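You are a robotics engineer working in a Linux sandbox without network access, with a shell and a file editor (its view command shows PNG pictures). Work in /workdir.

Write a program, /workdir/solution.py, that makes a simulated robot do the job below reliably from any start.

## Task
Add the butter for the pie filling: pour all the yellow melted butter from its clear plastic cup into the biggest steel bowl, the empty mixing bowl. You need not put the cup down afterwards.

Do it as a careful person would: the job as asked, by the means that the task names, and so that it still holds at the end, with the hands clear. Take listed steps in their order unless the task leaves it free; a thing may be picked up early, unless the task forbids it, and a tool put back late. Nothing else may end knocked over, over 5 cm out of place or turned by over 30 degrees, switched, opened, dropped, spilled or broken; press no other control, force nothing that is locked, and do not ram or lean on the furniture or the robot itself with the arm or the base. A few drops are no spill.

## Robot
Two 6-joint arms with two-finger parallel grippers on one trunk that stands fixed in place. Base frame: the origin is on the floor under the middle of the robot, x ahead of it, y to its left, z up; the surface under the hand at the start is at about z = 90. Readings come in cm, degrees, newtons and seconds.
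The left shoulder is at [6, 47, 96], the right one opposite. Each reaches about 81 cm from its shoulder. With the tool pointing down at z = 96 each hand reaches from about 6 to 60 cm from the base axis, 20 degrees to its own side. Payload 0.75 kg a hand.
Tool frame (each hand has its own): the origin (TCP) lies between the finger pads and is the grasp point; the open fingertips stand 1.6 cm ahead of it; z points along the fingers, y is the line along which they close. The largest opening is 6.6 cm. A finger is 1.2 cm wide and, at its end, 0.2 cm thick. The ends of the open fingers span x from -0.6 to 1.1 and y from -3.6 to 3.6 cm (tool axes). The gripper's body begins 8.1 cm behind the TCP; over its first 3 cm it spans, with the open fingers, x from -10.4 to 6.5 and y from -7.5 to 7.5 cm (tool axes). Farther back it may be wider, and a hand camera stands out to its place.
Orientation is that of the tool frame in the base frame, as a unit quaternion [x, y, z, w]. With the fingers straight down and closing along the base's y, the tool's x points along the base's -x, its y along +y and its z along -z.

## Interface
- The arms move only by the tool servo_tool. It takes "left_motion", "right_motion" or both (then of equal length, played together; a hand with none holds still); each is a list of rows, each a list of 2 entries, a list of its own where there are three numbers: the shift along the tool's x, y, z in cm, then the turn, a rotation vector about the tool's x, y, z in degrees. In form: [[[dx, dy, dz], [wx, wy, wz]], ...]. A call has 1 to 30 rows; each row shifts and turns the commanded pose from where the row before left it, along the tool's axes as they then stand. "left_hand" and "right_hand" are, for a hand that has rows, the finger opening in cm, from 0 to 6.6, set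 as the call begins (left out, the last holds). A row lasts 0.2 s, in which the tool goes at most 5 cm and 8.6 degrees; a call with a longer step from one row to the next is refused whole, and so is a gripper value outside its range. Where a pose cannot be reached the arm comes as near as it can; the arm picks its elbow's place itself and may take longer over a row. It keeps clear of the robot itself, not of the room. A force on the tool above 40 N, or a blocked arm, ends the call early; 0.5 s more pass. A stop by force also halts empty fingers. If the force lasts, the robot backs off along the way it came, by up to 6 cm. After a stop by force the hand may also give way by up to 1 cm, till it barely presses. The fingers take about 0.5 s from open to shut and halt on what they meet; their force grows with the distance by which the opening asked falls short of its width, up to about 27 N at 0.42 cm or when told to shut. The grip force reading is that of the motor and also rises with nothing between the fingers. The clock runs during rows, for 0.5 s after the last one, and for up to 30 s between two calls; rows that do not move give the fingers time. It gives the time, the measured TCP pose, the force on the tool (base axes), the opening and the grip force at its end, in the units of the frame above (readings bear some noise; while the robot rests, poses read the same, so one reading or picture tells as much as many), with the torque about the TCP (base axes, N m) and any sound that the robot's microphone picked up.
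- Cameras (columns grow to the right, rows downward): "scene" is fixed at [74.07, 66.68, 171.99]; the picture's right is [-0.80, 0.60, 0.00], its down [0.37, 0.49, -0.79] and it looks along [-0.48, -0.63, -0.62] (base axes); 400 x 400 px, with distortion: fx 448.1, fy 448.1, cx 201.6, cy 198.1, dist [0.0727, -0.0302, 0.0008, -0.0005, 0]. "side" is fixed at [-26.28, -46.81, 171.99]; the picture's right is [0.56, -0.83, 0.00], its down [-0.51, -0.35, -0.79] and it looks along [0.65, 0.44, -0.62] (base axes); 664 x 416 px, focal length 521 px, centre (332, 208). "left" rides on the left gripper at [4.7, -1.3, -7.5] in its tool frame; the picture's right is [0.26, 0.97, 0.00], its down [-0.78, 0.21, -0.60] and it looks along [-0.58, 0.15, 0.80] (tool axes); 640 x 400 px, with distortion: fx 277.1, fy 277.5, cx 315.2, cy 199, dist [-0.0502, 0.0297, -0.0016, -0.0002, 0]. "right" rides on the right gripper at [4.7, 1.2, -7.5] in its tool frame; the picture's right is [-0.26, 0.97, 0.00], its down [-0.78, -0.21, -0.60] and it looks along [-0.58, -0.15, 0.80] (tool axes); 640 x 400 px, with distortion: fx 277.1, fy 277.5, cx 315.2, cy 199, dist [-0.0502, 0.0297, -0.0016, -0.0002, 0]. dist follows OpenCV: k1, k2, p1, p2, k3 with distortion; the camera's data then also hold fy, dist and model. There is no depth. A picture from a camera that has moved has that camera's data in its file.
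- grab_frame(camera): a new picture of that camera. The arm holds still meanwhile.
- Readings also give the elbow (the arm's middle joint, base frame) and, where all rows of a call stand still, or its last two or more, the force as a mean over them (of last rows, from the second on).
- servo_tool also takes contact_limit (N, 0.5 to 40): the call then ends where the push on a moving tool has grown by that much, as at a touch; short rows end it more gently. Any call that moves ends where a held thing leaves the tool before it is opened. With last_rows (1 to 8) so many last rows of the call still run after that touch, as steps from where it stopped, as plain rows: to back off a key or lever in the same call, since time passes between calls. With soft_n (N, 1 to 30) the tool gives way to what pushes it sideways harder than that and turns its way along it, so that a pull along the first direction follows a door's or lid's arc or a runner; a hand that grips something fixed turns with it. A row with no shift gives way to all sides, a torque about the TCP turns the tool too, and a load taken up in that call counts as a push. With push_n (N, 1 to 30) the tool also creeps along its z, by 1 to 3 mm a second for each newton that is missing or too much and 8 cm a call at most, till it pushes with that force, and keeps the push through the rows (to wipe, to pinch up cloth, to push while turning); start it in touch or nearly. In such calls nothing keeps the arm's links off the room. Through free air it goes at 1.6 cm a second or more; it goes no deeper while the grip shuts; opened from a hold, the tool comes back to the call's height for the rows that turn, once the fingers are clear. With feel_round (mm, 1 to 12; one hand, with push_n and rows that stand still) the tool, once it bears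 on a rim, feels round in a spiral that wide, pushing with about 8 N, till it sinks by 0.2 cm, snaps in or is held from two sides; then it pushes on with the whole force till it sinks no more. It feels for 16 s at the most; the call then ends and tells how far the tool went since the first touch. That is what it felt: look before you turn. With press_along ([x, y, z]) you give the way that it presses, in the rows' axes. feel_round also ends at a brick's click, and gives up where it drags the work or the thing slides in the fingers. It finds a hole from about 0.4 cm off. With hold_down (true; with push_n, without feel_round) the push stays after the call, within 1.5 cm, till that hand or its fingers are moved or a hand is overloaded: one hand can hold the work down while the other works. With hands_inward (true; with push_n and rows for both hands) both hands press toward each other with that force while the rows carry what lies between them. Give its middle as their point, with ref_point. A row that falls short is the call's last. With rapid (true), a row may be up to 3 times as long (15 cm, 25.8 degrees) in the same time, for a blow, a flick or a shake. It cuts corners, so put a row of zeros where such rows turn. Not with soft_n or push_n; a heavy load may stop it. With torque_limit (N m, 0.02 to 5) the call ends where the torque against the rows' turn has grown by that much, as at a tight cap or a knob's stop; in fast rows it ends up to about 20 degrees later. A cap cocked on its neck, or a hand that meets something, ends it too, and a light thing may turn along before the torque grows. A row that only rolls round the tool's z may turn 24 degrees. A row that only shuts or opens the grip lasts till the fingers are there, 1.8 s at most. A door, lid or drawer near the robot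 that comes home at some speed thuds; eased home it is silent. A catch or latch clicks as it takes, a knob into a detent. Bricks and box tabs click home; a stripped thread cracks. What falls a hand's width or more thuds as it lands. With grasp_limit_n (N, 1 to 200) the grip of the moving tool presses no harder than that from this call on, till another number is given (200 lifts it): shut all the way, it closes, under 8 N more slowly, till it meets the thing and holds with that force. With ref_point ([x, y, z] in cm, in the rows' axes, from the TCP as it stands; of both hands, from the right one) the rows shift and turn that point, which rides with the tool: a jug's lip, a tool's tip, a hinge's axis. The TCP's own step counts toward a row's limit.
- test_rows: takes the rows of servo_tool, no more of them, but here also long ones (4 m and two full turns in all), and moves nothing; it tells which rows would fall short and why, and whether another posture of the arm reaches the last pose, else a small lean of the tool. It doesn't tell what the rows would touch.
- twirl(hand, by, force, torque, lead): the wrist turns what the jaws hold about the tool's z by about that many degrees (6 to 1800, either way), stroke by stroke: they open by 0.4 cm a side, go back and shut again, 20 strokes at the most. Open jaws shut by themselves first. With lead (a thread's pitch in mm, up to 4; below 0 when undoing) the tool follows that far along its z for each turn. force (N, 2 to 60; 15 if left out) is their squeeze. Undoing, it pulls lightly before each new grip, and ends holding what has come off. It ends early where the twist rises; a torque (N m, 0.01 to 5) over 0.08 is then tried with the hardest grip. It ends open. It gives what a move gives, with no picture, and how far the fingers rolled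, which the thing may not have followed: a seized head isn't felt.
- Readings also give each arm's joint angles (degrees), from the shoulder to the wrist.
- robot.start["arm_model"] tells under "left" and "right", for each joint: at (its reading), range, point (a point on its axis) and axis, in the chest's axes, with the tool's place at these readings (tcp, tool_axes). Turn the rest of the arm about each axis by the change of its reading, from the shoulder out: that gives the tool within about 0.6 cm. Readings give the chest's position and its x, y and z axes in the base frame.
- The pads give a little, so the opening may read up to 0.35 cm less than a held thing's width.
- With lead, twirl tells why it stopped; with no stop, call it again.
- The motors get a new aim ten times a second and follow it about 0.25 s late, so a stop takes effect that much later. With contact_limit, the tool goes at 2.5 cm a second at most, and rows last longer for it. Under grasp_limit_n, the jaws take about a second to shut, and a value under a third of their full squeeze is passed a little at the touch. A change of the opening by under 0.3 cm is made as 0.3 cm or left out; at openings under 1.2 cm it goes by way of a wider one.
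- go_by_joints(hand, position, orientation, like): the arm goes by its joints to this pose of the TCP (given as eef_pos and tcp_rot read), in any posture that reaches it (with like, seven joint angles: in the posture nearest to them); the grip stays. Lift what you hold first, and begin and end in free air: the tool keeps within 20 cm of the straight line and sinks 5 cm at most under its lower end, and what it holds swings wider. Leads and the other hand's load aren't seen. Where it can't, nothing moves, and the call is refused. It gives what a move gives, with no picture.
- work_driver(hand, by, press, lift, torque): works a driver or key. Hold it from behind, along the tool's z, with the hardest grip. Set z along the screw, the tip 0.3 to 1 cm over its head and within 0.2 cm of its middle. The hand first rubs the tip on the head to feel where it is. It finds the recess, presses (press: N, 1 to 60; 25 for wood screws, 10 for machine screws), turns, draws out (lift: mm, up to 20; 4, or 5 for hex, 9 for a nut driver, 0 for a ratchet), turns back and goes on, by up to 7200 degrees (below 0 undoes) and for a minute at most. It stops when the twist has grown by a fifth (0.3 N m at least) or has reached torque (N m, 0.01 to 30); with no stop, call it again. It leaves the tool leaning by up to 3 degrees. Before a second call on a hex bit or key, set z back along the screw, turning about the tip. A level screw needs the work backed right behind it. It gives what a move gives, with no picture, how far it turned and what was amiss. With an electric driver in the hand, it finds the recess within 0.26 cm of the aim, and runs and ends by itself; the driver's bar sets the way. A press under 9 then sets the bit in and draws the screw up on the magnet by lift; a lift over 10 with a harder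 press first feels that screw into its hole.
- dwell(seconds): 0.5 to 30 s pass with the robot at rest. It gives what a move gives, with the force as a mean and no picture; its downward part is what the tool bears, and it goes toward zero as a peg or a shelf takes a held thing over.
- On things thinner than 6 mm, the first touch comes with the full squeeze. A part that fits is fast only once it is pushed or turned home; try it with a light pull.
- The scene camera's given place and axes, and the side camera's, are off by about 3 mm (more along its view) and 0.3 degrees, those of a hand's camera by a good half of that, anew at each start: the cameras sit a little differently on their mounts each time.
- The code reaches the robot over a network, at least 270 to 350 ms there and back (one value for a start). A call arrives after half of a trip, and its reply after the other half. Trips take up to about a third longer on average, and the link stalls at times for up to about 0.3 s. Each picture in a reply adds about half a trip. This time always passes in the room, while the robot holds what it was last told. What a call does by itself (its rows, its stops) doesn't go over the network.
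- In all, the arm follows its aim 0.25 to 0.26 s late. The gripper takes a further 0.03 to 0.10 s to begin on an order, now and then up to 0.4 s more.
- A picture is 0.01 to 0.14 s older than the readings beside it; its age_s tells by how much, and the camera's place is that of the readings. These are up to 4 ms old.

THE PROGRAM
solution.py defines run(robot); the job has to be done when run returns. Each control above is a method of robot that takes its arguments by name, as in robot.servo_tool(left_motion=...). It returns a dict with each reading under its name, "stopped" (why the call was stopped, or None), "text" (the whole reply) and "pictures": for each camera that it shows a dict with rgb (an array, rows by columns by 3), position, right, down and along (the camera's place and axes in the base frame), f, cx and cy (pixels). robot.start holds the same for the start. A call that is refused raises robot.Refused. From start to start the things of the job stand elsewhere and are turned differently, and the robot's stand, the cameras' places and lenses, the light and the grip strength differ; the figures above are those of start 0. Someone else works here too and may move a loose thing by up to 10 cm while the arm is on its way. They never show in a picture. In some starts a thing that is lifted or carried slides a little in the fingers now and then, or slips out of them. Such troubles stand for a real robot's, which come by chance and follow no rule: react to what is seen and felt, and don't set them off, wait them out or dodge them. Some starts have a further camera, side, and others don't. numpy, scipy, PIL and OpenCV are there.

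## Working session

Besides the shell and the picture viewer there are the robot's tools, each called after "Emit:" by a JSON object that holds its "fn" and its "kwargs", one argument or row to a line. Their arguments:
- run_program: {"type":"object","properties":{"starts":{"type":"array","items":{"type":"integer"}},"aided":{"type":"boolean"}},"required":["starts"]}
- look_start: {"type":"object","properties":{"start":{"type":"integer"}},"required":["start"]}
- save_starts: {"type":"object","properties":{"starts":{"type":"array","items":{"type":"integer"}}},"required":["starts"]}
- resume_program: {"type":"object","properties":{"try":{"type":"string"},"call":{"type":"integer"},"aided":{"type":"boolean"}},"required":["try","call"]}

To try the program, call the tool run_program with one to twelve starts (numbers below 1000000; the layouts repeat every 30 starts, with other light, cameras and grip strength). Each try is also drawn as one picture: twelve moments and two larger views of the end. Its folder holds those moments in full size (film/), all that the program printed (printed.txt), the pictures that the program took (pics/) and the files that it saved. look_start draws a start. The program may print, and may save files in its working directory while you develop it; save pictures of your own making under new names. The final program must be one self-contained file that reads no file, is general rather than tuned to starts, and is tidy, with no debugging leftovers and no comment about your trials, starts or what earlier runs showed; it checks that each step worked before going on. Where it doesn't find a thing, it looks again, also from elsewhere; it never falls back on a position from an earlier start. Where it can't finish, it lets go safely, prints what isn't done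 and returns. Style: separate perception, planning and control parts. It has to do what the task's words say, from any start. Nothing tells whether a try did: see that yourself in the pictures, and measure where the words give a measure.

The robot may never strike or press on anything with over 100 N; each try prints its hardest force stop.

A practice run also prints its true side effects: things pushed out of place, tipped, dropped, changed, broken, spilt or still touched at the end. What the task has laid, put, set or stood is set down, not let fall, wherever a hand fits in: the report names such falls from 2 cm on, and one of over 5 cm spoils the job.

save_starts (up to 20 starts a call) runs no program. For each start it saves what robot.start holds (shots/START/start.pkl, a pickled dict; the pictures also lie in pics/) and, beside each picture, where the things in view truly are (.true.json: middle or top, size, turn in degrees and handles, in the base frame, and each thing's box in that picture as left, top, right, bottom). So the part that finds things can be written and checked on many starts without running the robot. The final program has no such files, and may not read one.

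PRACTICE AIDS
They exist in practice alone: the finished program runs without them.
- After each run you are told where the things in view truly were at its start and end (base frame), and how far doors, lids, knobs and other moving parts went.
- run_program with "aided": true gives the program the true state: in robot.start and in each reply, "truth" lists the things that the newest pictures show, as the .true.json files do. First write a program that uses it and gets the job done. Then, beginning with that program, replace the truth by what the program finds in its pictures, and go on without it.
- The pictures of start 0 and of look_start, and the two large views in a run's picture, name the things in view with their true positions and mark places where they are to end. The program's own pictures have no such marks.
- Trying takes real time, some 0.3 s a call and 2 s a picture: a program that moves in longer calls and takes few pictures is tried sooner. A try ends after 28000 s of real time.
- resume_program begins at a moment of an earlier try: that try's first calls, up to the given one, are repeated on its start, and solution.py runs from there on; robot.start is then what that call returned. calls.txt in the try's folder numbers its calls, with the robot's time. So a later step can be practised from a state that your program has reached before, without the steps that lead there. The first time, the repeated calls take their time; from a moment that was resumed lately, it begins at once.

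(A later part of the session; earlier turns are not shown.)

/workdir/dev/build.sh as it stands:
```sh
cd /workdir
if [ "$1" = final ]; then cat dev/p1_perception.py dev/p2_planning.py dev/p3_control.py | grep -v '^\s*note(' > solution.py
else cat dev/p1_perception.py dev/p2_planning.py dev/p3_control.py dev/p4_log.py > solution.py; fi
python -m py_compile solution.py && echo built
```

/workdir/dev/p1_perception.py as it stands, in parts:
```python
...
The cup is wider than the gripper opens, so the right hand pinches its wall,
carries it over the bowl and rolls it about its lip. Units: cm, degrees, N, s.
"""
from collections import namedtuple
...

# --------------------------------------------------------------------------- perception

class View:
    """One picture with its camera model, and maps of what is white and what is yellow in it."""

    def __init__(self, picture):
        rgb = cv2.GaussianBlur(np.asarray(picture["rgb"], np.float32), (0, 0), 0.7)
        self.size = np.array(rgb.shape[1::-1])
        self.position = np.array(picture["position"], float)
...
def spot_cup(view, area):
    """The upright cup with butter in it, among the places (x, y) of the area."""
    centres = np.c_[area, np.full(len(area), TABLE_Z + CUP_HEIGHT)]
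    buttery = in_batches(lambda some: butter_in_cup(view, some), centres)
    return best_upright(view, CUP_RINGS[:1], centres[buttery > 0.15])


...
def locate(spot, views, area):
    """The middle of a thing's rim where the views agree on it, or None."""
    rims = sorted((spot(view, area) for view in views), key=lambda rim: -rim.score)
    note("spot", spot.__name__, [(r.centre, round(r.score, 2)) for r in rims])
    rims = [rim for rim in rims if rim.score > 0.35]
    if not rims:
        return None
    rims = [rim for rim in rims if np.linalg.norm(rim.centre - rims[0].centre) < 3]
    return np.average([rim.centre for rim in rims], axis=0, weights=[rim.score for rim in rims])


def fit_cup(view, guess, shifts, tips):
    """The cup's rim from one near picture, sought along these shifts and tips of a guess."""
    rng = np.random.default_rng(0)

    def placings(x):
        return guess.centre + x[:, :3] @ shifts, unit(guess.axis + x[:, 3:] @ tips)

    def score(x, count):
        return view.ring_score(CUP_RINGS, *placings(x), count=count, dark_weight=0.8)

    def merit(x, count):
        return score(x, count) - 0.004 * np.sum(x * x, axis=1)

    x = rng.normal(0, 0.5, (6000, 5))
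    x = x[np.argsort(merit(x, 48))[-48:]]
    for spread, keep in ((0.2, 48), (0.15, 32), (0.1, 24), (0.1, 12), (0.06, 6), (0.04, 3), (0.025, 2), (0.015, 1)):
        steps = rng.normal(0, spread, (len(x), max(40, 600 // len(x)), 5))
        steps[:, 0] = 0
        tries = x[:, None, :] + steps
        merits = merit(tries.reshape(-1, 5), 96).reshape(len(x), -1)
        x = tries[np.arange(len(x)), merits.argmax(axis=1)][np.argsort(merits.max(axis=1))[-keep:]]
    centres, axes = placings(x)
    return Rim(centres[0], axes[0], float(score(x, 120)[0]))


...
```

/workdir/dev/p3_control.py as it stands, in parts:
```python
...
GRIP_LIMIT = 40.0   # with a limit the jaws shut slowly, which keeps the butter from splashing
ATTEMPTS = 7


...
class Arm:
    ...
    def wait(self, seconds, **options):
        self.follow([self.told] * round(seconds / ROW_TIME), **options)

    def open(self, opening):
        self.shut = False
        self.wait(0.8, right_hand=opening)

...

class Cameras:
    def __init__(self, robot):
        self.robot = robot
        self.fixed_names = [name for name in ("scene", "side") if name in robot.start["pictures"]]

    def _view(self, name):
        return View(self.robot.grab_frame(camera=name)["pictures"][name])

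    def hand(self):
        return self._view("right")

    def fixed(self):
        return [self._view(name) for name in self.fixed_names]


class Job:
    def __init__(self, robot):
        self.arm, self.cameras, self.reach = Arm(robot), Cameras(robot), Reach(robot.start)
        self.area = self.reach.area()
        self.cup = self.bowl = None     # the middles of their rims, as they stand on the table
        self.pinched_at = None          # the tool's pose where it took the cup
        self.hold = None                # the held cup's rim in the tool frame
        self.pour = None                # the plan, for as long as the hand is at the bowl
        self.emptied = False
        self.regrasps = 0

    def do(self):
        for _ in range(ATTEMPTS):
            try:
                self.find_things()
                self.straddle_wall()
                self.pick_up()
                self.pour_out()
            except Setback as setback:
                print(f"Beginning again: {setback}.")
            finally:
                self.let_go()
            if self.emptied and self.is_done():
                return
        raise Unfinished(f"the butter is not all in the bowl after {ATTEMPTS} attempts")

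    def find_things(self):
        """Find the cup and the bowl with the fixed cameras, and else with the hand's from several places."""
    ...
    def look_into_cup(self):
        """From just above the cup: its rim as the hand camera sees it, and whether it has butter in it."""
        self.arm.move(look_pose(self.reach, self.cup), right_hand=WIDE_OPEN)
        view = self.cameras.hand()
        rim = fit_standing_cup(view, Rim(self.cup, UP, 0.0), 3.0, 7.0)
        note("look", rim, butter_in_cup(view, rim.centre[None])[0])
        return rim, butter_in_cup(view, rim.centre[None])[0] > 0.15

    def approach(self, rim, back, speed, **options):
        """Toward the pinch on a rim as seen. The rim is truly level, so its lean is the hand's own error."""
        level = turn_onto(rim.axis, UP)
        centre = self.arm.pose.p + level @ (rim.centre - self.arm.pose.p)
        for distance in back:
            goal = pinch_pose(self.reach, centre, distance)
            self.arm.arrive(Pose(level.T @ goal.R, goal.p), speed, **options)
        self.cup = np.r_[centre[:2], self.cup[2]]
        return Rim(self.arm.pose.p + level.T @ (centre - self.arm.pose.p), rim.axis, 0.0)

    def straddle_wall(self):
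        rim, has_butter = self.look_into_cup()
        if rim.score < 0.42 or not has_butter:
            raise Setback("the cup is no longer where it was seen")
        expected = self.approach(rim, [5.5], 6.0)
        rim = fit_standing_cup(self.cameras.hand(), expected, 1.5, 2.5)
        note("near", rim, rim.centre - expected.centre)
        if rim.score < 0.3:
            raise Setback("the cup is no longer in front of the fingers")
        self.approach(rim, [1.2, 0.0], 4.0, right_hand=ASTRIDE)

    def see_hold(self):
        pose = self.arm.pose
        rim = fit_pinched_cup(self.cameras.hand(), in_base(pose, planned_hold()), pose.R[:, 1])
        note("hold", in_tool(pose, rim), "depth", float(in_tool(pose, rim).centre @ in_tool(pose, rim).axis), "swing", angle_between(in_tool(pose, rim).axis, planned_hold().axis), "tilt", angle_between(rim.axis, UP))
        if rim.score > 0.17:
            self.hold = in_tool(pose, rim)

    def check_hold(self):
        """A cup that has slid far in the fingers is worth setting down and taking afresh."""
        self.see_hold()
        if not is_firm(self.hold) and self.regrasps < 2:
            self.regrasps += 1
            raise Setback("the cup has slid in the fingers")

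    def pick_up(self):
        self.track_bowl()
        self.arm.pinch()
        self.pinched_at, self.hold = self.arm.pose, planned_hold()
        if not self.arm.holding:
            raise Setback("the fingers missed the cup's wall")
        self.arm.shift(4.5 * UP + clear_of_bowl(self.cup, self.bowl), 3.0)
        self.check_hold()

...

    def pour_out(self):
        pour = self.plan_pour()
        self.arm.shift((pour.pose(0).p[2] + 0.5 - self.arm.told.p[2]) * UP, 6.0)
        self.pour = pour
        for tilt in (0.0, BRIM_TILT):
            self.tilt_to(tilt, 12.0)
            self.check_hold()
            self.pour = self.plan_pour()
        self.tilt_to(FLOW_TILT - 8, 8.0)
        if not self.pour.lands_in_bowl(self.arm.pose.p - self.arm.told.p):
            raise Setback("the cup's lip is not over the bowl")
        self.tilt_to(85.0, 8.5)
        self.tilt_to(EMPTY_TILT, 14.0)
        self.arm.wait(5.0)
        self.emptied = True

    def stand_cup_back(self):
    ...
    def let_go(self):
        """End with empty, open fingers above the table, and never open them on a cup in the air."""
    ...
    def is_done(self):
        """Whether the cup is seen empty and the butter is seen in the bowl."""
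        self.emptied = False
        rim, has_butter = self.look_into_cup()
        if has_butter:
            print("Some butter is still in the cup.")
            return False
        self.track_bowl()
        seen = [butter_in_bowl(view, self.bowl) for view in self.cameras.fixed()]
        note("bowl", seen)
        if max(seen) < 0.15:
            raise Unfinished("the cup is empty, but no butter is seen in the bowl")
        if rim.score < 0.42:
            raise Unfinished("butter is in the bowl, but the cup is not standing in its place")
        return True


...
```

```bash
cd /workdir && python - <<'EOF'
p1=open('dev/p1_perception.py').read()
p1=p1.replace('''# --------------------------------------------------------------------------- perception

class View:''','''# --------------------------------------------------------------------------- perception

# The score from which a rim is believed. The nearer the fingers are, the more of it they hide.
SEEN_AFAR, SEEN_BELOW, SEEN_CLOSE, SEEN_HELD = 0.35, 0.42, 0.3, 0.17
BUTTERY = 0.15      # the yellow share of a floor from which it counts as having butter on it


class View:''')
p1=p1.replace("centres[buttery > 0.15]","centres[buttery > BUTTERY]").replace("if rim.score > 0.35]","if rim.score > SEEN_AFAR]")
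p1=p1.replace('''    """The cup's rim from one near picture, sought along these shifts and tips of a guess."""
''','''    """The cup's rim from one near picture: a narrowing random search along these shifts and tips of a guess."""
''')
open('dev/p1_perception.py','w').write(p1)

p3=open('dev/p3_control.py').read()
p3=p3.replace('''        self.emptied = False
        self.regrasps = 0
''','''        self.regrasps = 0
''')
p3=p3.replace('''        for _ in range(ATTEMPTS):
            try:
                self.find_things()
                self.straddle_wall()
                self.pick_up()
                self.pour_out()
            except Setback as setback:
                print(f"Beginning again: {setback}.")
            finally:
                self.let_go()
            if self.emptied and self.is_done():
                return
''','''        for _ in range(ATTEMPTS):
            try:
                self.find_things()
                self.straddle_wall()
                self.pick_up()
                self.pour_out()
            except Setback as setback:
                print(f"Beginning again: {setback}.")
                continue
            finally:
                self.let_go()
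            if self.is_done():
                return
''')
p3=p3.replace("        self.arm.wait(5.0)\n        self.emptied = True\n","        self.arm.wait(DRAIN_TIME)\n")
p3=p3.replace('''        self.emptied = False
        rim, has_butter''','''        rim, has_butter''')
p3=p3.replace("ATTEMPTS = 7\n","DRAIN_TIME = 5.0\nATTEMPTS = 7\nREGRASPS = 2\n")
p3=p3.replace("self.regrasps < 2","self.regrasps < REGRASPS")
p3=p3.replace("rim.centre[None])[0] > 0.15","rim.centre[None])[0] > BUTTERY").replace("rim.score < 0.42","rim.score < SEEN_BELOW").replace("rim.score < 0.3:","rim.score < SEEN_CLOSE:").replace("rim.score > 0.17","rim.score > SEEN_HELD").replace("max(seen) < 0.15","max(seen) < BUTTERY")
p3=p3.replace('''    def approach(self, rim, back, speed, **options):
        """Toward the pinch on a rim as seen. The rim is truly level, so its lean is the hand's own error."""
''','''    def approach(self, rim, stops, speed, **options):
        """Go toward the pinch on a rim as seen, stopping at these distances from it.

        The rim is truly level, so the lean that it seems to have is the error in the hand's readings,
        and is allowed for. Returns where the hand camera should now find the rim.
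        """
''').replace("for distance in back:","for distance in stops:")
p3=p3.replace('''    def straddle_wall(self):
''','''    def straddle_wall(self):
        """Bring one finger inside the cup and one outside, steered by two looks of the hand camera."""
''')
p3=p3.replace('''    def see_hold(self):
''','''    def see_hold(self):
        """Look how the cup now sits between the fingers."""
''')
p3=p3.replace('''    def pick_up(self):
''','''    def pick_up(self):
        """Pinch the wall and lift the cup just off the table."""
''')
p3=p3.replace('''    def pour_out(self):
''','''    def pour_out(self):
        """Carry the cup over the bowl, check the hold and the aim while nothing runs yet, then empty it."""
''')
p3=p3.replace('''class Cameras:
''','''class Cameras:
    """Fresh views from the right hand's camera and from whichever fixed cameras there are."""

''')
p3=p3.replace('''class Job:
''','''class Job:
    """The steps of the job. Each checks its result and raises a Setback where it is amiss."""

''')
open('dev/p3_control.py','w').write(p3)
EOF
sh dev/build.sh final; grep -n "note\|open(\|truth" solution.py; python -m pyflakes solution.py 2>/dev/null; awk 'length>118' solution.py; wc solution.py; sed -n '/^# -* control/,$p' solution.py
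```

```text
built
483:    def open(self, opening):
488:        self.open(2.0)
682:            self.arm.open(ASTRIDE)
  708  3798 30965 solution.py
# --------------------------------------------------------------------------- control

MAX_ROWS = 30
WIDE_OPEN = 6.6
ASTRIDE = 4.0       # an opening that leaves room on both sides of the wall
GRIP_LIMIT = 40.0   # with a limit the jaws shut slowly, which keeps the butter from splashing
DRAIN_TIME = 5.0
ATTEMPTS = 7
REGRASPS = 2


class Setback(Exception):
    """A step did not work out; the job can be begun again."""


class Halted(Setback):
    """The arm was stopped in the middle of a move."""


class Unfinished(Exception):
    """The job cannot be carried on."""


class Arm:
    """The right arm. Its joints are soft, so the pose it is told and the pose it reads differ."""

    def __init__(self, robot):
        self.robot = robot
        self.shut = False
        self._read(robot.start)
        self.told = self.pose

    def _read(self, reply):
        self.pose = Pose(Rotation.from_quat(reply["right_tcp_rot"]).as_matrix(),
                         np.array(reply["right_eef_pos"], float))
        self.opening = float(reply["right_grip_width"])

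    @property
    def holding(self):
        return self.shut and self.opening > 0.08

    def follow(self, poses, **options):
        """Tell the tool through these poses, one for each row."""
        poses = in_short_steps(self.told, poses)
        for first in range(0, len(poses), MAX_ROWS):
            rows, last, held = [], self.told, self.holding
            for pose in poses[first:first + MAX_ROWS]:
                rows.append([(last.R.T @ (pose.p - last.p)).tolist(),
                             (last.R.T @ spin_between(last.R, pose.R)).tolist()])
                last = pose
            try:
                reply = self.robot.servo_tool(right_motion=rows, **options)
            except self.robot.Refused as refusal:
                raise Setback(f"a move was refused: {refusal}") from None
            self._read(reply)
            self.told = self.pose if reply["stopped"] else last
            if held and not self.holding:
                raise Setback("the cup slipped out of the fingers")
            if reply["stopped"]:
                raise Halted(reply["stopped"])

    def move(self, goal, speed=12.0, **options):
        self.follow(line(self.told, goal, speed, 24.0), **options)

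    def arrive(self, goal, speed=4.0, **options):
        """Move so that the tool reads the goal, allowing for how it now trails what it is told."""
        self.move(Pose(goal.R @ self.pose.R.T @ self.told.R, goal.p + self.told.p - self.pose.p), speed, **options)

    def shift(self, by, speed):
        self.move(Pose(self.told.R, self.told.p + by), speed)

    def wait(self, seconds, **options):
        self.follow([self.told] * round(seconds / ROW_TIME), **options)

    def open(self, opening):
        self.shut = False
        self.wait(0.8, right_hand=opening)

    def pinch(self):
        self.open(2.0)
        self.wait(1.6, right_hand=0.0, grasp_limit_n=GRIP_LIMIT)
        self.shut = True


class Cameras:
    """Fresh views from the right hand's camera and from whichever fixed cameras there are."""

    def __init__(self, robot):
        self.robot = robot
        self.fixed_names = [name for name in ("scene", "side") if name in robot.start["pictures"]]

    def _view(self, name):
        return View(self.robot.grab_frame(camera=name)["pictures"][name])

    def hand(self):
        return self._view("right")

    def fixed(self):
        return [self._view(name) for name in self.fixed_names]


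class Job:
    """The steps of the job. Each checks its result and raises a Setback where it is amiss."""

    def __init__(self, robot):
        self.arm, self.cameras, self.reach = Arm(robot), Cameras(robot), Reach(robot.start)
        self.area = self.reach.area()
        self.cup = self.bowl = None     # the middles of their rims, as they stand on the table
        self.pinched_at = None          # the tool's pose where it took the cup
        self.hold = None                # the held cup's rim in the tool frame
        self.pour = None                # the plan, for as long as the hand is at the bowl
        self.regrasps = 0

    def do(self):
        for _ in range(ATTEMPTS):
            try:
                self.find_things()
                self.straddle_wall()
                self.pick_up()
                self.pour_out()
            except Setback as setback:
                print(f"Beginning again: {setback}.")
                continue
            finally:
                self.let_go()
            if self.is_done():
                return
        raise Unfinished(f"the butter is not all in the bowl after {ATTEMPTS} attempts")

    def find_things(self):
        """Find the cup and the bowl with the fixed cameras, and else with the hand's from several places."""
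        self.cup = self.bowl = None
        views, vantages = self.cameras.fixed(), vantage_poses(self.reach)
        while True:
            if self.cup is None:
                self.cup = locate(spot_cup, views, self.area)
            if self.bowl is None:
                self.bowl = locate(spot_bowl, views, self.area)
            if self.cup is not None and self.bowl is not None:
                return
            if not vantages:
                raise Unfinished("the mixing bowl was not found" if self.bowl is None
                                 else "no upright cup of butter was found")
            self.arm.move(vantages.pop(0), right_hand=WIDE_OPEN)
            views = self.cameras.fixed() + [self.cameras.hand()]

    def track_bowl(self):
        """Look whether the bowl has been moved."""
        near = self.area[np.linalg.norm(self.area - self.bowl[:2], axis=1) < 15]
        bowl = locate(spot_bowl, self.cameras.fixed(), near)
        if bowl is not None and np.linalg.norm(bowl - self.bowl) > 1.5:
            self.bowl = bowl

    def look_into_cup(self):
        """From just above the cup: its rim as the hand camera sees it, and whether it has butter in it."""
        self.arm.move(look_pose(self.reach, self.cup), right_hand=WIDE_OPEN)
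        view = self.cameras.hand()
        rim = fit_standing_cup(view, Rim(self.cup, UP, 0.0), 3.0, 7.0)
        return rim, butter_in_cup(view, rim.centre[None])[0] > BUTTERY

    def approach(self, rim, stops, speed, **options):
        """Go toward the pinch on a rim as seen, stopping at these distances from it.

        The rim is truly level, so the lean that it seems to have is the error in the hand's readings,
        and is allowed for. Returns where the hand camera should now find the rim.
        """
        level = turn_onto(rim.axis, UP)
        centre = self.arm.pose.p + level @ (rim.centre - self.arm.pose.p)
        for distance in stops:
            goal = pinch_pose(self.reach, centre, distance)
            self.arm.arrive(Pose(level.T @ goal.R, goal.p), speed, **options)
        self.cup = np.r_[centre[:2], self.cup[2]]
        return Rim(self.arm.pose.p + level.T @ (centre - self.arm.pose.p), rim.axis, 0.0)

    def straddle_wall(self):
        """Bring one finger inside the cup and one outside, steered by two looks of the hand camera."""
        rim, has_butter = self.look_into_cup()
        if rim.score < SEEN_BELOW or not has_butter:
            raise Setback("the cup is no longer where it was seen")
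        expected = self.approach(rim, [5.5], 6.0)
        rim = fit_standing_cup(self.cameras.hand(), expected, 1.5, 2.5)
        if rim.score < SEEN_CLOSE:
            raise Setback("the cup is no longer in front of the fingers")
        self.approach(rim, [1.2, 0.0], 4.0, right_hand=ASTRIDE)

    def see_hold(self):
        """Look how the cup now sits between the fingers."""
        pose = self.arm.pose
        rim = fit_pinched_cup(self.cameras.hand(), in_base(pose, planned_hold()), pose.R[:, 1])
        if rim.score > SEEN_HELD:
            self.hold = in_tool(pose, rim)

    def check_hold(self):
        """A cup that has slid far in the fingers is worth setting down and taking afresh."""
        self.see_hold()
        if not is_firm(self.hold) and self.regrasps < REGRASPS:
            self.regrasps += 1
            raise Setback("the cup has slid in the fingers")

    def pick_up(self):
        """Pinch the wall and lift the cup just off the table."""
        self.track_bowl()
        self.arm.pinch()
        self.pinched_at, self.hold = self.arm.pose, planned_hold()
        if not self.arm.holding:
            raise Setback("the fingers missed the cup's wall")
        self.arm.shift(4.5 * UP + clear_of_bowl(self.cup, self.bowl), 3.0)
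        self.check_hold()

    def plan_pour(self):
        self.track_bowl()
        pour = Pour(self.reach, self.hold, self.bowl)
        if not pour.lands_in_bowl():
            raise Setback("the bowl is too far away to pour into")
        return pour

    def tilt_to(self, tilt, rate):
        """Follow the pour to a tilt. After a stop, go on with the arm less stretched."""
        for _ in range(4):
            try:
                self.arm.follow(self.pour.path(self.arm.told, tilt, rate))
                return
            except Halted:
                self.pour.stretch -= 0.015
        raise Setback("the arm keeps being stopped at the bowl")

    def pour_out(self):
        """Carry the cup over the bowl, check the hold and the aim while nothing runs yet, then empty it."""
        pour = self.plan_pour()
        self.arm.shift((pour.pose(0).p[2] + 0.5 - self.arm.told.p[2]) * UP, 6.0)
        self.pour = pour
        for tilt in (0.0, BRIM_TILT):
            self.tilt_to(tilt, 12.0)
            self.check_hold()
            self.pour = self.plan_pour()
        self.tilt_to(FLOW_TILT - 8, 8.0)
        if not self.pour.lands_in_bowl(self.arm.pose.p - self.arm.told.p):
            raise Setback("the cup's lip is not over the bowl")
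        self.tilt_to(85.0, 8.5)
        self.tilt_to(EMPTY_TILT, 14.0)
        self.arm.wait(DRAIN_TIME)

    def stand_cup_back(self):
        """Right the cup, carry it to where it stood, and lower it onto the table."""
        arm, rise = self.arm, 0.0
        if self.pour is not None:
            self.tilt_to(0.0, 20.0)
            self.pour, rise = None, 1.0
        self.track_bowl()
        aside = clear_of_bowl(self.cup, self.bowl)
        place = Pose(self.pinched_at.R, self.pinched_at.p + aside)
        self.cup, self.pinched_at = self.cup + aside, place
        arm.move(Pose(place.R, np.r_[place.p[:2], arm.told.p[2] + rise]), 10.0)
        self.see_hold()
        lowest = max(slid_by(self.hold) - 0.7, 0.0)
        for height, speed in ((lowest + 2.5, 6.0), (lowest, 3.0)):
            arm.arrive(Pose(place.R, place.p + height * UP), speed)

    def cup_is_aloft(self):
        """Whether the hand holds the cup higher than it could stand, even if pinched by its very rim."""
        return self.arm.holding and self.arm.pose.p[2] > self.pinched_at.p[2] - PINCH[2] + 0.5

    def let_go(self):
        """End with empty, open fingers above the table, and never open them on a cup in the air."""
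        for _ in range(3):
            if self.arm.holding:
                with suppress(Setback):
                    self.stand_cup_back()
            if not self.cup_is_aloft():
                break
        else:
            raise Unfinished("the cup could not be set down and stays in the hand")
        with suppress(Setback):
            self.arm.open(ASTRIDE)
            self.arm.shift(8.0 * UP, 6.0)
            if self.pour is not None:
                self.arm.move(Pose(self.pour.upright, self.arm.told.p))
        self.pour = None

    def is_done(self):
        """Whether the cup is seen empty and the butter is seen in the bowl."""
        rim, has_butter = self.look_into_cup()
        if has_butter:
            print("Some butter is still in the cup.")
            return False
        self.track_bowl()
        seen = [butter_in_bowl(view, self.bowl) for view in self.cameras.fixed()]
        if max(seen) < BUTTERY:
            raise Unfinished("the cup is empty, but no butter is seen in the bowl")
        if rim.score < SEEN_BELOW:
            raise Unfinished("butter is in the bowl, but the cup is not standing in its place")
        return True


def run(robot):
    try:
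        Job(robot).do()
        print("Done: the butter is in the mixing bowl, and the empty cup is back on the table.")
    except (Setback, Unfinished) as trouble:
        print(f"Not done: {trouble}.")
```

```bash
cd /workdir && sed -i 's/def open(self/def spread(self/; s/self\.open(2\.0)/self.spread(2.0)/; s/self\.arm\.open(ASTRIDE)/self.arm.spread(ASTRIDE)/' dev/p3_control.py && python - <<'EOF'
p1=open('/workdir/dev/p1_perception.py').read()
p1=p1.replace('''carries it over the bowl and rolls it about its lip. Units: cm, degrees, N, s.
''','''carries it over the bowl, rolls it about its lip and stands it back empty.
Perception finds the rims of cup and bowl in pictures, planning turns rims into
hand poses, and control moves the arm and checks each step. Units: cm, degrees, N, s.
''')
open('/workdir/dev/p1_perception.py','w').write(p1)
EOF
sh dev/build.sh final; grep -n "note\|open(\|truth\|print(" solution.py; sed -n '1,/^# -* control/p' solution.py
```

```text
built
532:                print(f"Beginning again: {setback}.")
694:            print("Some butter is still in the cup.")
708:        print("Done: the butter is in the mixing bowl, and the empty cup is back on the table.")
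710:        print(f"Not done: {trouble}.")
"""Pour the melted butter from its plastic cup into the big steel mixing bowl.

The cup is wider than the gripper opens, so the right hand pinches its wall,
carries it over the bowl, rolls it about its lip and stands it back empty.
Perception finds the rims of cup and bowl in pictures, planning turns rims into
hand poses, and control moves the arm and checks each step. Units: cm, degrees, N, s.
"""
from collections import namedtuple
from contextlib import suppress

import cv2
import numpy as np
from scipy.spatial.transform import Rotation

UP = np.array([0.0, 0.0, 1.0])
TABLE_Z = 90.0

# A round thing is seen by its bright rings: radius, depth under the rim, half thickness.
Ring = namedtuple("Ring", "radius depth tube")
CUP_RINGS = (Ring(5.62, 0.0, 0.2), Ring(5.37, 1.13, 0.1))
CUP_HEIGHT = 7.4
CUP_FOOT_RADIUS = 4.4
BOWL_RINGS = (Ring(14.2, 0.0, 0.25),)
BOWL_HEIGHT = 10.7

# Middle of a rim, the direction in which it opens, and how well the picture bears it out.
Rim = namedtuple("Rim", "centre axis score")
Pose = namedtuple("Pose", "R p")


def unit(v):
    return v / np.linalg.norm(v, axis=-1, keepdims=True)


def turn(axis, degrees):
    return Rotation.from_rotvec(unit(np.asarray(axis, float)) * degrees, degrees=True).as_matrix()


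def spin_between(a, b):
    """The rotation vector, in degrees and base axes, that takes the axes a to the axes b."""
    return Rotation.from_matrix(b @ a.T).as_rotvec(degrees=True)


def spun(R, spin):
    return Rotation.from_rotvec(spin, degrees=True).as_matrix() @ R


def turn_onto(a, b):
    """The shortest rotation that takes direction a to direction b."""
    return Rotation.align_vectors([b], [a])[0].as_matrix()


def angle_between(a, b):
    return float(np.degrees(np.arccos(np.clip(unit(a) @ unit(b), -1.0, 1.0))))


def bearing(v):
    return float(np.degrees(np.arctan2(v[1], v[0])))


def circle(radius, count, axis=UP):
    """Points round the origin, square to each axis given: shape (..., count, 3)."""
    helper = np.eye(3)[np.argmin(np.abs(np.reshape(axis, (-1, 3))[0]))]
    u = unit(np.cross(helper, axis))[..., None, :]
    v = np.cross(np.asarray(axis)[..., None, :], u)
    a = np.arange(count)[:, None] * 2 * np.pi / count
    return radius * (np.cos(a) * u + np.sin(a) * v)


# --------------------------------------------------------------------------- perception

# The score from which a rim is believed. The nearer the fingers are, the more of it they hide.
SEEN_AFAR, SEEN_BELOW, SEEN_CLOSE, SEEN_HELD = 0.35, 0.42, 0.3, 0.17
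BUTTERY = 0.15      # the yellow share of a floor from which it counts as having butter on it


class View:
    """One picture with its camera model, and maps of what is white and what is yellow in it."""

    def __init__(self, picture):
        rgb = cv2.GaussianBlur(np.asarray(picture["rgb"], np.float32), (0, 0), 0.7)
        self.size = np.array(rgb.shape[1::-1])
        self.position = np.array(picture["position"], float)
        axes = np.array([picture["right"], picture["down"], picture["along"]], float)
        self.axes = Rotation.from_matrix(axes.T).as_matrix()
        self.focal = np.array([picture["f"], picture.get("fy", picture["f"])], float)
        self.middle = np.array([picture["cx"], picture["cy"]], float)
        self.dist = np.array(picture.get("dist", np.zeros(5)), float)
        red, green, blue = rgb[..., 0], rgb[..., 1], rgb[..., 2]
        self.white = rgb.min(axis=2)
        chroma = np.minimum(red, green) - blue
        self.yellow = ((chroma > 25) & (chroma > 0.2 * red)
                       & (np.abs(red - green) < 0.7 * chroma)).astype(np.float32)

    def project(self, points):
        """Pixels and depths of base-frame points, and whether each lies in the picture."""
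        q = (points - self.position) @ self.axes
        depth = np.maximum(q[..., 2], 1e-3)
        x, y = np.clip(q[..., 0] / depth, -3, 3), np.clip(q[..., 1] / depth, -3, 3)
        k1, k2, p1, p2, k3 = self.dist
        r2 = np.minimum(x * x + y * y, 2.0)
        gain = 1 + r2 * (k1 + r2 * (k2 + r2 * k3))
        pixels = np.stack([x * gain + 2 * p1 * x * y + p2 * (r2 + 2 * x * x),
                           y * gain + 2 * p2 * x * y + p1 * (r2 + 2 * y * y)], axis=-1)
        pixels = pixels * self.focal + self.middle
        inside = (q[..., 2] > 1) & np.all((pixels >= 0) & (pixels <= self.size - 1), axis=-1)
        return pixels, depth, inside

    @staticmethod
    def sample(image, pixels):
        grid = pixels.astype(np.float32).reshape(-1, pixels.shape[-2], 2)
        values = cv2.remap(image, grid, None, cv2.INTER_LINEAR, borderMode=cv2.BORDER_REPLICATE)
        return values.reshape(pixels.shape[:-1])

    def ring_score(self, rings, centres, axes=UP, count=64, dark_weight=0.0):
        """For each placing of a thing: how much its rings stand out as lines, 0 to 1."""
        total = 0.0
        for ring in rings:
            points = (centres - ring.depth * axes)[:, None, :] + circle(ring.radius, count, axes)
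            pixels, depth, inside = self.project(points)
            along = np.roll(pixels, -1, axis=1) - np.roll(pixels, 1, axis=1)
            across = unit(along[..., ::-1] * [1, -1] + 1e-9)
            half = (ring.tube * self.focal[0] / depth)[..., None]
            core, flank = 0.5 * half * across, (1.2 * half + 1.4) * across
            edges = np.array([self.sample(self.white, pixels + side * core)
                              - self.sample(self.white, pixels + side * flank) for side in (1, -1)])
            bright, dark = np.clip(edges / 25, 0, 1), np.clip(-edges / 25, 0, 1)
            line = np.sqrt(bright[0] * bright[1]) + dark_weight * np.sqrt(dark[0] * dark[1])
            total = total + ring.tube * np.mean(inside * line, axis=1)
        return total / sum(ring.tube for ring in rings)

    def yellow_share(self, centres, radius):
        """For each level disc: the share of it that looks yellow."""
        disc = np.vstack([circle(radius, 12), circle(radius / 2, 6)])
        pixels, _, inside = self.project(centres[:, None, :] + disc)
        return np.mean(inside * self.sample(self.yellow, pixels), axis=1)


def level_grid(middle, half_span, step, z):
    xs, ys = (np.arange(-h, h + step / 2, step) + m for m, h in zip(middle, half_span))
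    return np.stack(np.meshgrid(xs, ys, [z]), axis=-1).reshape(-1, 3)


def in_batches(rate, centres):
    return np.concatenate([rate(centres[i:i + 4000]) for i in range(0, len(centres), 4000)])


def best_upright(view, rings, centres):
    """The best of these places for a thing that stands upright, refined."""
    if len(centres) == 0:
        return Rim(None, UP, 0.0)
    scores = in_batches(lambda some: view.ring_score(rings, some, count=40), centres)
    fine = np.vstack([level_grid(c[:2], (0.4, 0.4), 0.1, c[2]) for c in centres[np.argsort(scores)[-8:]]])
    scores = view.ring_score(rings, fine, count=120)
    return Rim(fine[np.argmax(scores)], UP, float(scores.max()))


def butter_in_cup(view, rim_centres):
    """How yellow the floor of a cup that stands under each rim looks, 0 to 1."""
    return view.yellow_share(rim_centres - (CUP_HEIGHT - 1.2) * UP, 3.0)


def butter_in_bowl(view, rim_centre):
    """How yellow the bowl's floor looks, 0 to 1."""
    return float(view.yellow_share(rim_centre[None] - (BOWL_HEIGHT - 1.5) * UP, 3.0)[0])


def spot_cup(view, area):
    """The upright cup with butter in it, among the places (x, y) of the area."""
    centres = np.c_[area, np.full(len(area), TABLE_Z + CUP_HEIGHT)]
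    buttery = in_batches(lambda some: butter_in_cup(view, some), centres)
    return best_upright(view, CUP_RINGS[:1], centres[buttery > BUTTERY])


def spot_bowl(view, area):
    """The mixing bowl, told from all other bowls by its width."""
    return best_upright(view, BOWL_RINGS, np.c_[area, np.full(len(area), TABLE_Z + BOWL_HEIGHT)])


def locate(spot, views, area):
    """The middle of a thing's rim where the views agree on it, or None."""
    rims = sorted((spot(view, area) for view in views), key=lambda rim: -rim.score)
    rims = [rim for rim in rims if rim.score > SEEN_AFAR]
    if not rims:
        return None
    rims = [rim for rim in rims if np.linalg.norm(rim.centre - rims[0].centre) < 3]
    return np.average([rim.centre for rim in rims], axis=0, weights=[rim.score for rim in rims])


def fit_cup(view, guess, shifts, tips):
    """The cup's rim from one near picture: a narrowing random search along these shifts and tips of a guess."""
    rng = np.random.default_rng(0)

    def placings(x):
        return guess.centre + x[:, :3] @ shifts, unit(guess.axis + x[:, 3:] @ tips)

    def score(x, count):
        return view.ring_score(CUP_RINGS, *placings(x), count=count, dark_weight=0.8)

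    def merit(x, count):
        return score(x, count) - 0.004 * np.sum(x * x, axis=1)

    x = rng.normal(0, 0.5, (6000, 5))
    x = x[np.argsort(merit(x, 48))[-48:]]
    for spread, keep in ((0.2, 48), (0.15, 32), (0.1, 24), (0.1, 12), (0.06, 6), (0.04, 3), (0.025, 2), (0.015, 1)):
        steps = rng.normal(0, spread, (len(x), max(40, 600 // len(x)), 5))
        steps[:, 0] = 0
        tries = x[:, None, :] + steps
        merits = merit(tries.reshape(-1, 5), 96).reshape(len(x), -1)
        x = tries[np.arange(len(x)), merits.argmax(axis=1)][np.argsort(merits.max(axis=1))[-keep:]]
    centres, axes = placings(x)
    return Rim(centres[0], axes[0], float(score(x, 120)[0]))


def fit_standing_cup(view, guess, shift, tip):
    """The rim within about this shift and tip of the guess, whichever way."""
    return fit_cup(view, guess, shift * np.eye(3), circle(np.tan(np.radians(tip)), 4, guess.axis)[:2])


def fit_pinched_cup(view, guess, closing):
    """The rim of a cup that can slide and swing between the pads, but hardly along their closing line."""
    along = unit(np.cross(closing, guess.axis))
    return fit_cup(view, guess, np.array([1.5 * along, 2.0 * guess.axis, 0.4 * closing]),
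                   np.array([0.25 * along, 0.1 * closing]))


# --------------------------------------------------------------------------- planning

ROW_TIME, ROW_SHIFT, ROW_TURN = 0.2, 4.8, 8.4
SLANT = 15.0        # the fingers' lean from plumb; with much more, their edges jam in the curved wall
LOOK_SLANT = 35.0   # the lean at which the hand camera sees a cup's whole rim past the fingers
WALL_FLARE = 8.0    # the wall's own outward lean, which the pads must match
PINCH = np.array([0.5, -4.83, -3.0])    # the grasp point from the rim's middle: ahead, left, up
PINCH_YAW = -8.0    # the hand's heading from the line to the cup, as it stands at the cup's right
BRIM_TILT = 30.0    # the butter stays well inside the cup up to this tilt
FLOW_TILT = 50.0    # and starts to run beyond this one
EMPTY_TILT = 128.0
POUR_YAW = -20.0    # the hand's heading from the arm's, which keeps the wrist off its limits
# Where on the rim the butter leaves, to the left of the hand's heading. Tipping backward at first
# lengthens the reach; tipping more to the side later keeps the gripper out of the stream.
LIP_ANGLES = (165.0, 122.0)
CLEARANCES = (6.0, 4.0)     # from the bowl, upright and pouring; the arm may sag by 3 cm
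GRIPPER_BODY = np.array([[x, y, z] for x in (-10.4, 6.5) for y in (-7.5, 7.5) for z in (-8.1, -11.1)])


def eased(seconds):
    """Shares of a move, one for each row, that start and end gently."""
    count = max(3, int(np.ceil(seconds / ROW_TIME)))
    return (1 - np.cos(np.pi * np.arange(1, count + 1) / count)) / 2


def line(start, goal, speed, turn_rate):
    """Poses, one for each row, straight from start to goal at these mean rates."""
    shift, spin = goal.p - start.p, spin_between(start.R, goal.R)
    seconds = max(np.linalg.norm(shift) / speed, np.linalg.norm(spin) / turn_rate)
    return [Pose(spun(start.R, k * spin), start.p + k * shift) for k in eased(seconds)]


def in_short_steps(start, poses):
    """The poses, with more put between any two that lie too far apart for one row."""
    steps = []
    for pose in poses:
        shift, spin = pose.p - start.p, spin_between(start.R, pose.R)
        count = 1 + int(max(np.linalg.norm(shift) / ROW_SHIFT, np.linalg.norm(spin) / ROW_TURN))
        steps += [Pose(spun(start.R, k * spin), start.p + k * shift) for k in np.arange(1, count + 1) / count]
        start = pose
    return steps


class Reach:
    """How far the right arm gets, from the robot's own description of it."""

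    def __init__(self, start):
        model = start["arm_model"]["right"]
        shoulder, elbow, wrist = (np.array(model["point"][i], float) for i in (1, 3, 5))
        self.shoulder = np.array(start["chest position"]) + shoulder @ np.array(start["chest axes"])
        self.arm = float(np.linalg.norm(elbow - shoulder) + np.linalg.norm(wrist - elbow))
        self.hand = float(np.linalg.norm(np.array(model["tcp"]) - wrist))

    def heading(self, point):
        return bearing(point - self.shoulder)

    def limit(self, pose, stretch):
        """The pose, drawn back level toward the shoulder till it needs only this share of the arm."""
        wrist = pose.p - self.hand * pose.R[:, 2] - self.shoulder
        room = np.sqrt(max((stretch * self.arm) ** 2 - wrist[2] ** 2, 0.0))
        excess = max(np.linalg.norm(wrist[:2]) - room, 0.0)
        return Pose(pose.R, pose.p - excess * unit(wrist * [1, 1, 0]))

    def area(self):
        """The places (x, y) on the table that are worth searching."""
        places = level_grid((50, -10), (35, 65), 0.5, 0)[:, :2]
        return places[np.linalg.norm(places - self.shoulder[:2], axis=1) < self.arm + self.hand + 6]


def hand_axes(heading, slant, flare=0.0):
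    """Fingers down, slanted toward the heading, with the hand leaning to its right by flare."""
    return turn(UP, heading) @ turn([1, 0, 0], flare) @ turn([0, 1, 0], -slant) @ np.diag([-1.0, 1.0, -1.0])


def vantage_poses(reach):
    """Poses from which the hand camera sees the table, part by part."""
    return [Pose(hand_axes(heading, -5.0), reach.shoulder + turn(UP, heading) @ [out, 0.0, 22.0])
            for heading, out in ((0, 22), (35, 22), (60, 36), (75, 22), (-30, 22))]


def pinch_pose(reach, centre, back=0.0):
    """The hand astride the right wall of the cup whose rim has this middle, or drawn back from there."""
    heading = reach.heading(centre) + PINCH_YAW
    R = hand_axes(heading, SLANT, WALL_FLARE)
    return Pose(R, centre + turn(UP, heading) @ PINCH - back * R[:, 2])


def look_pose(reach, centre):
    """The hand where its camera looks into the cup whose rim has this middle."""
    R = hand_axes(reach.heading(centre) + PINCH_YAW, LOOK_SLANT, WALL_FLARE)
    return Pose(R, centre - 12.5 * R[:, 2])


def planned_hold():
    """The cup's rim in the tool frame, where the pinch is meant to have it."""
    R = hand_axes(0, SLANT, WALL_FLARE)
    return Rim(R.T @ -PINCH, R.T @ UP, 0.0)


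def slid_by(hold):
    """How far the cup has slid down between the pads."""
    return max(-PINCH[2] - hold.centre @ hold.axis, 0.0)


def is_firm(hold):
    return slid_by(hold) < 1.9 and angle_between(hold.axis, planned_hold().axis) < 20


def in_base(pose, hold):
    return Rim(pose.p + pose.R @ hold.centre, pose.R @ hold.axis, hold.score)


def in_tool(pose, rim):
    return Rim(pose.R.T @ (rim.centre - pose.p), pose.R.T @ rim.axis, rim.score)


def clear_of_bowl(cup, bowl):
    """The level shift that lets the cup go up or down past the bowl's rim."""
    apart = (cup - bowl) * [1, 1, 0]
    return unit(apart) * max(BOWL_RINGS[0].radius + CUP_RINGS[0].radius + 3.5 - np.linalg.norm(apart), 0.0)


class Pour:
    """The hand's pose for each tilt of the held cup, with the cup's lip over the bowl."""

    def __init__(self, reach, hold, bowl):
        self.reach, self.hold, self.bowl = reach, hold, bowl
        self.heading = reach.heading(bowl) + POUR_YAW
        ahead = unit(np.cross([0.0, 1.0, 0.0], hold.axis))
        self.upright = turn(UP, self.heading) @ np.array([ahead, np.cross(hold.axis, ahead), hold.axis])
        self.outline = np.vstack([
            hold.centre + circle(CUP_RINGS[0].radius + CUP_RINGS[0].tube, 36, hold.axis),
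            hold.centre - CUP_HEIGHT * hold.axis + circle(CUP_FOOT_RADIUS, 36, hold.axis),
            GRIPPER_BODY,
            circle(5.0, 12) - [0.0, 0.0, reach.hand]])
        # Near full stretch the joints' friction reads as a large force, so stretch no more than needed.
        self.stretch = 0.91
        while self.stretch < 0.975 and self.miss(self.pose(FLOW_TILT)) > 5.5:
            self.stretch += 0.01

    def tilt_at(self, pose):
        return angle_between(pose.R @ self.hold.axis, UP)

    def miss(self, pose):
        """How far from the bowl's middle the butter falls from this tilted pose."""
        rim = in_base(pose, self.hold)
        lip = rim.centre + CUP_RINGS[0].radius * unit(rim.axis[2] * rim.axis - UP)
        return float(np.linalg.norm((lip + rim.axis - self.bowl)[:2]))

    def lands_in_bowl(self, trailing=0.0):
        """Whether the first butter falls well inside the bowl, with the hand this far off its plan."""
        pose = self.pose(FLOW_TILT)
        return self.miss(Pose(pose.R, pose.p + trailing)) < BOWL_RINGS[0].radius - 3.0

    def gap(self, pose):
        """How far the cup and the hand could sink before they come near the bowl."""
        points = pose.p + self.outline @ pose.R.T - self.bowl
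        hollow = np.clip(BOWL_RINGS[0].radius - 3.0 - np.linalg.norm(points[:, :2], axis=1), 0.0, 3.0)
        return float(np.min(points[:, 2] + hollow))

    def pose(self, tilt):
        way = turn(UP, self.heading + np.interp(tilt, (FLOW_TILT, 110), LIP_ANGLES))[:, 0]
        R = turn(np.cross(UP, way), tilt) @ self.upright
        lip = self.hold.centre + CUP_RINGS[0].radius * self.upright.T @ way
        clearance = np.interp(tilt, (0, FLOW_TILT), CLEARANCES)
        wanted = self.bowl - way - R @ lip
        for _ in range(8):
            pose = self.reach.limit(Pose(R, wanted), self.stretch)
            wanted = wanted + (clearance - self.gap(pose)) * UP * 0.7
        return pose

    def path(self, start, end_tilt, rate):
        """Poses, one for each row, that merge from any start into the pour and follow it to a tilt."""
        tilt = self.tilt_at(start)
        on_track = self.pose(tilt)
        shift, spin = start.p - on_track.p, spin_between(on_track.R, start.R)
        seconds = abs(end_tilt - tilt) / rate + max(np.linalg.norm(shift) / 9.0, np.linalg.norm(spin) / 20.0)
        poses = []
        for k in eased(seconds):
            pose = self.pose(tilt + k * (end_tilt - tilt))
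            poses.append(Pose(spun(pose.R, (1 - k) * spin), pose.p + (1 - k) * shift))
        return poses


# --------------------------------------------------------------------------- control
```

Emit:
{"fn": "run_program", "kwargs": {
  "starts": [150,151,152,153,154,155,156,157,158,159,160,161],
  "aided": false
}}

```text
start 150: the program ran to its end; ended at 87 s after 45 calls; force stops 0; side effects: none; picture: runs/017_start150/film.png
truly, at the start (base frame, cm): butter cup middle [38.8, -38.5, 93.8], turned -102.0 degrees; mixing bowl middle [40.8, 8.9, 95.5], turned 179.0 degrees
truly, at the end (base frame, cm): butter cup middle [39.9, -38.0, 93.8], turned -120.0 degrees; mixing bowl middle [40.8, 8.9, 95.5], turned 179.0 degrees
Done: the butter is in the mixing bowl, and the empty cup is back on the table.

start 151: the program ran to its end; ended at 85 s after 45 calls; force stops 0; side effects: none; picture: runs/017_start151/film.png
truly, at the start (base frame, cm): butter cup middle [39.9, -29.6, 93.8], turned 175.0 degrees; mixing bowl middle [38.1, 4.9, 95.5], turned 76.0 degrees
truly, at the end (base frame, cm): butter cup middle [40.4, -29.3, 93.8], turned 170.0 degrees; mixing bowl middle [38.1, 4.9, 95.5], turned 77.0 degrees
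Done: the butter is in the mixing bowl, and the empty cup is back on the table.

start 152: the program ran to its end; ended at 83 s after 45 calls; force stops 0; side effects: none; picture: runs/017_start152/film.png
truly, at the start (base frame, cm): butter cup middle [40.6, -17.0, 93.8], turned 65.0 degrees; mixing bowl middle [38.0, 8.8, 95.5], turned 4.0 degrees
truly, at the end (base frame, cm): butter cup middle [41.1, -16.9, 93.8], turned 60.0 degrees; mixing bowl middle [38.0, 8.8, 95.5], turned 4.0 degrees
Done: the butter is in the mixing bowl, and the empty cup is back on the table.

start 153: the program ran to its end; ended at 84 s after 45 calls; force stops 0; side effects: none; picture: runs/017_start153/film.png
truly, at the start (base frame, cm): butter cup middle [42.3, -25.1, 93.8], turned 164.0 degrees; mixing bowl middle [39.4, 1.4, 95.5], turned -177.0 degrees
truly, at the end (base frame, cm): butter cup middle [43.3, -24.4, 93.8], turned 153.0 degrees; mixing bowl middle [39.4, 1.4, 95.5], turned -177.0 degrees
Done: the butter is in the mixing bowl, and the empty cup is back on the table.

start 154: the program ran to its end; ended at 82 s after 45 calls; force stops 0; side effects: none; picture: runs/017_start154/film.png
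truly, at the start (base frame, cm): butter cup middle [33.1, -18.4, 93.8], turned 162.0 degrees; mixing bowl middle [38.9, 6.6, 95.5], turned 100.0 degrees
truly, at the end (base frame, cm): butter cup middle [33.3, -18.3, 93.8], turned 160.0 degrees; mixing bowl middle [38.9, 6.6, 95.5], turned 100.0 degrees
Done: the butter is in the mixing bowl, and the empty cup is back on the table.

start 155: the program ran to its end; ended at 86 s after 45 calls; force stops 0; side effects: none; picture: runs/017_start155/film.png
truly, at the start (base frame, cm): butter cup middle [48.6, -38.6, 93.8], turned -86.0 degrees; mixing bowl middle [40.4, 5.3, 95.5], turned 174.0 degrees
truly, at the end (base frame, cm): butter cup middle [49.1, -38.7, 93.8], turned -94.0 degrees; mixing bowl middle [40.4, 5.3, 95.5], turned 174.0 degrees; sugar cup middle [74.0, -60.2, 93.8], turned -90.0 degrees
Done: the butter is in the mixing bowl, and the empty cup is back on the table.

start 156: the program ran to its end; ended at 87 s after 45 calls; force stops 0; side effects: none; picture: runs/017_start156/film.png
truly, at the start (base frame, cm): butter cup middle [39.0, -34.2, 93.8], turned 121.0 degrees; mixing bowl middle [39.9, 8.3, 95.5], turned 177.0 degrees
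truly, at the end (base frame, cm): butter cup middle [39.6, -33.6, 93.8], turned 112.0 degrees; mixing bowl middle [39.9, 8.3, 95.5], turned 177.0 degrees
Done: the butter is in the mixing bowl, and the empty cup is back on the table.

start 157: the program ran to its end; ended at 84 s after 45 calls; force stops 0; side effects: none; picture: runs/017_start157/film.png
truly, at the start (base frame, cm): butter cup middle [36.6, -25.6, 93.8], turned 32.0 degrees; mixing bowl middle [43.1, 6.5, 95.5], turned 101.0 degrees
truly, at the end (base frame, cm): butter cup middle [37.2, -25.3, 93.8], turned 25.0 degrees; mixing bowl middle [43.1, 6.5, 95.5], turned 101.0 degrees
Done: the butter is in the mixing bowl, and the empty cup is back on the table.

start 158: the program ran to its end; ended at 85 s after 45 calls; force stops 0; side effects: none; picture: runs/017_start158/film.png
truly, at the start (base frame, cm): butter cup middle [48.4, -37.5, 93.8], turned 43.0 degrees; mixing bowl middle [41.8, 8.8, 95.5], turned -97.0 degrees
truly, at the end (base frame, cm): butter cup middle [49.3, -37.4, 93.8], turned 32.0 degrees; mixing bowl middle [41.8, 8.8, 95.5], turned -97.0 degrees; sugar cup middle [74.0, -60.2, 93.8], turned -90.0 degrees; non-slip mat middle [78.6, -21.5, 90.1], turned -89.0 degrees
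Done: the butter is in the mixing bowl, and the empty cup is back on the table.

start 159: the program ran to its end; ended at 86 s after 45 calls; force stops 0; side effects: none; picture: runs/017_start159/film.png
truly, at the start (base frame, cm): butter cup middle [37.6, -31.9, 93.8], turned -106.0 degrees; mixing bowl middle [40.2, 7.0, 95.5], turned 95.0 degrees
truly, at the end (base frame, cm): butter cup middle [37.9, -31.8, 93.8], turned -110.0 degrees; mixing bowl middle [40.2, 7.0, 95.5], turned 95.0 degrees
Done: the butter is in the mixing bowl, and the empty cup is back on the table.

start 160: the program ran to its end; ended at 84 s after 45 calls; force stops 0; side effects: none; picture: runs/017_start160/film.png
truly, at the start (base frame, cm): butter cup middle [50.1, -26.9, 93.8], turned 134.0 degrees; mixing bowl middle [43.1, 8.2, 95.5], turned -12.0 degrees
truly, at the end (base frame, cm): butter cup middle [51.6, -26.3, 93.8], turned 116.0 degrees; mixing bowl middle [43.1, 8.2, 95.5], turned -12.0 degrees; non-slip mat middle [83.6, -21.5, 90.1], turned -89.0 degrees
Done: the butter is in the mixing bowl, and the empty cup is back on the table.

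start 161: the program ran to its end; ended at 80 s after 45 calls; force stops 0; side effects: none; picture: runs/017_start161/film.png
truly, at the start (base frame, cm): butter cup middle [46.5, -31.6, 93.8], turned 47.0 degrees; mixing bowl middle [47.3, 2.6, 95.5], turned 87.0 degrees
truly, at the end (base frame, cm): butter cup middle [47.1, -31.3, 93.8], turned 41.0 degrees; mixing bowl middle [47.3, 2.6, 95.5], turned 87.0 degrees
Done: the butter is in the mixing bowl, and the empty cup is back on the table.
```

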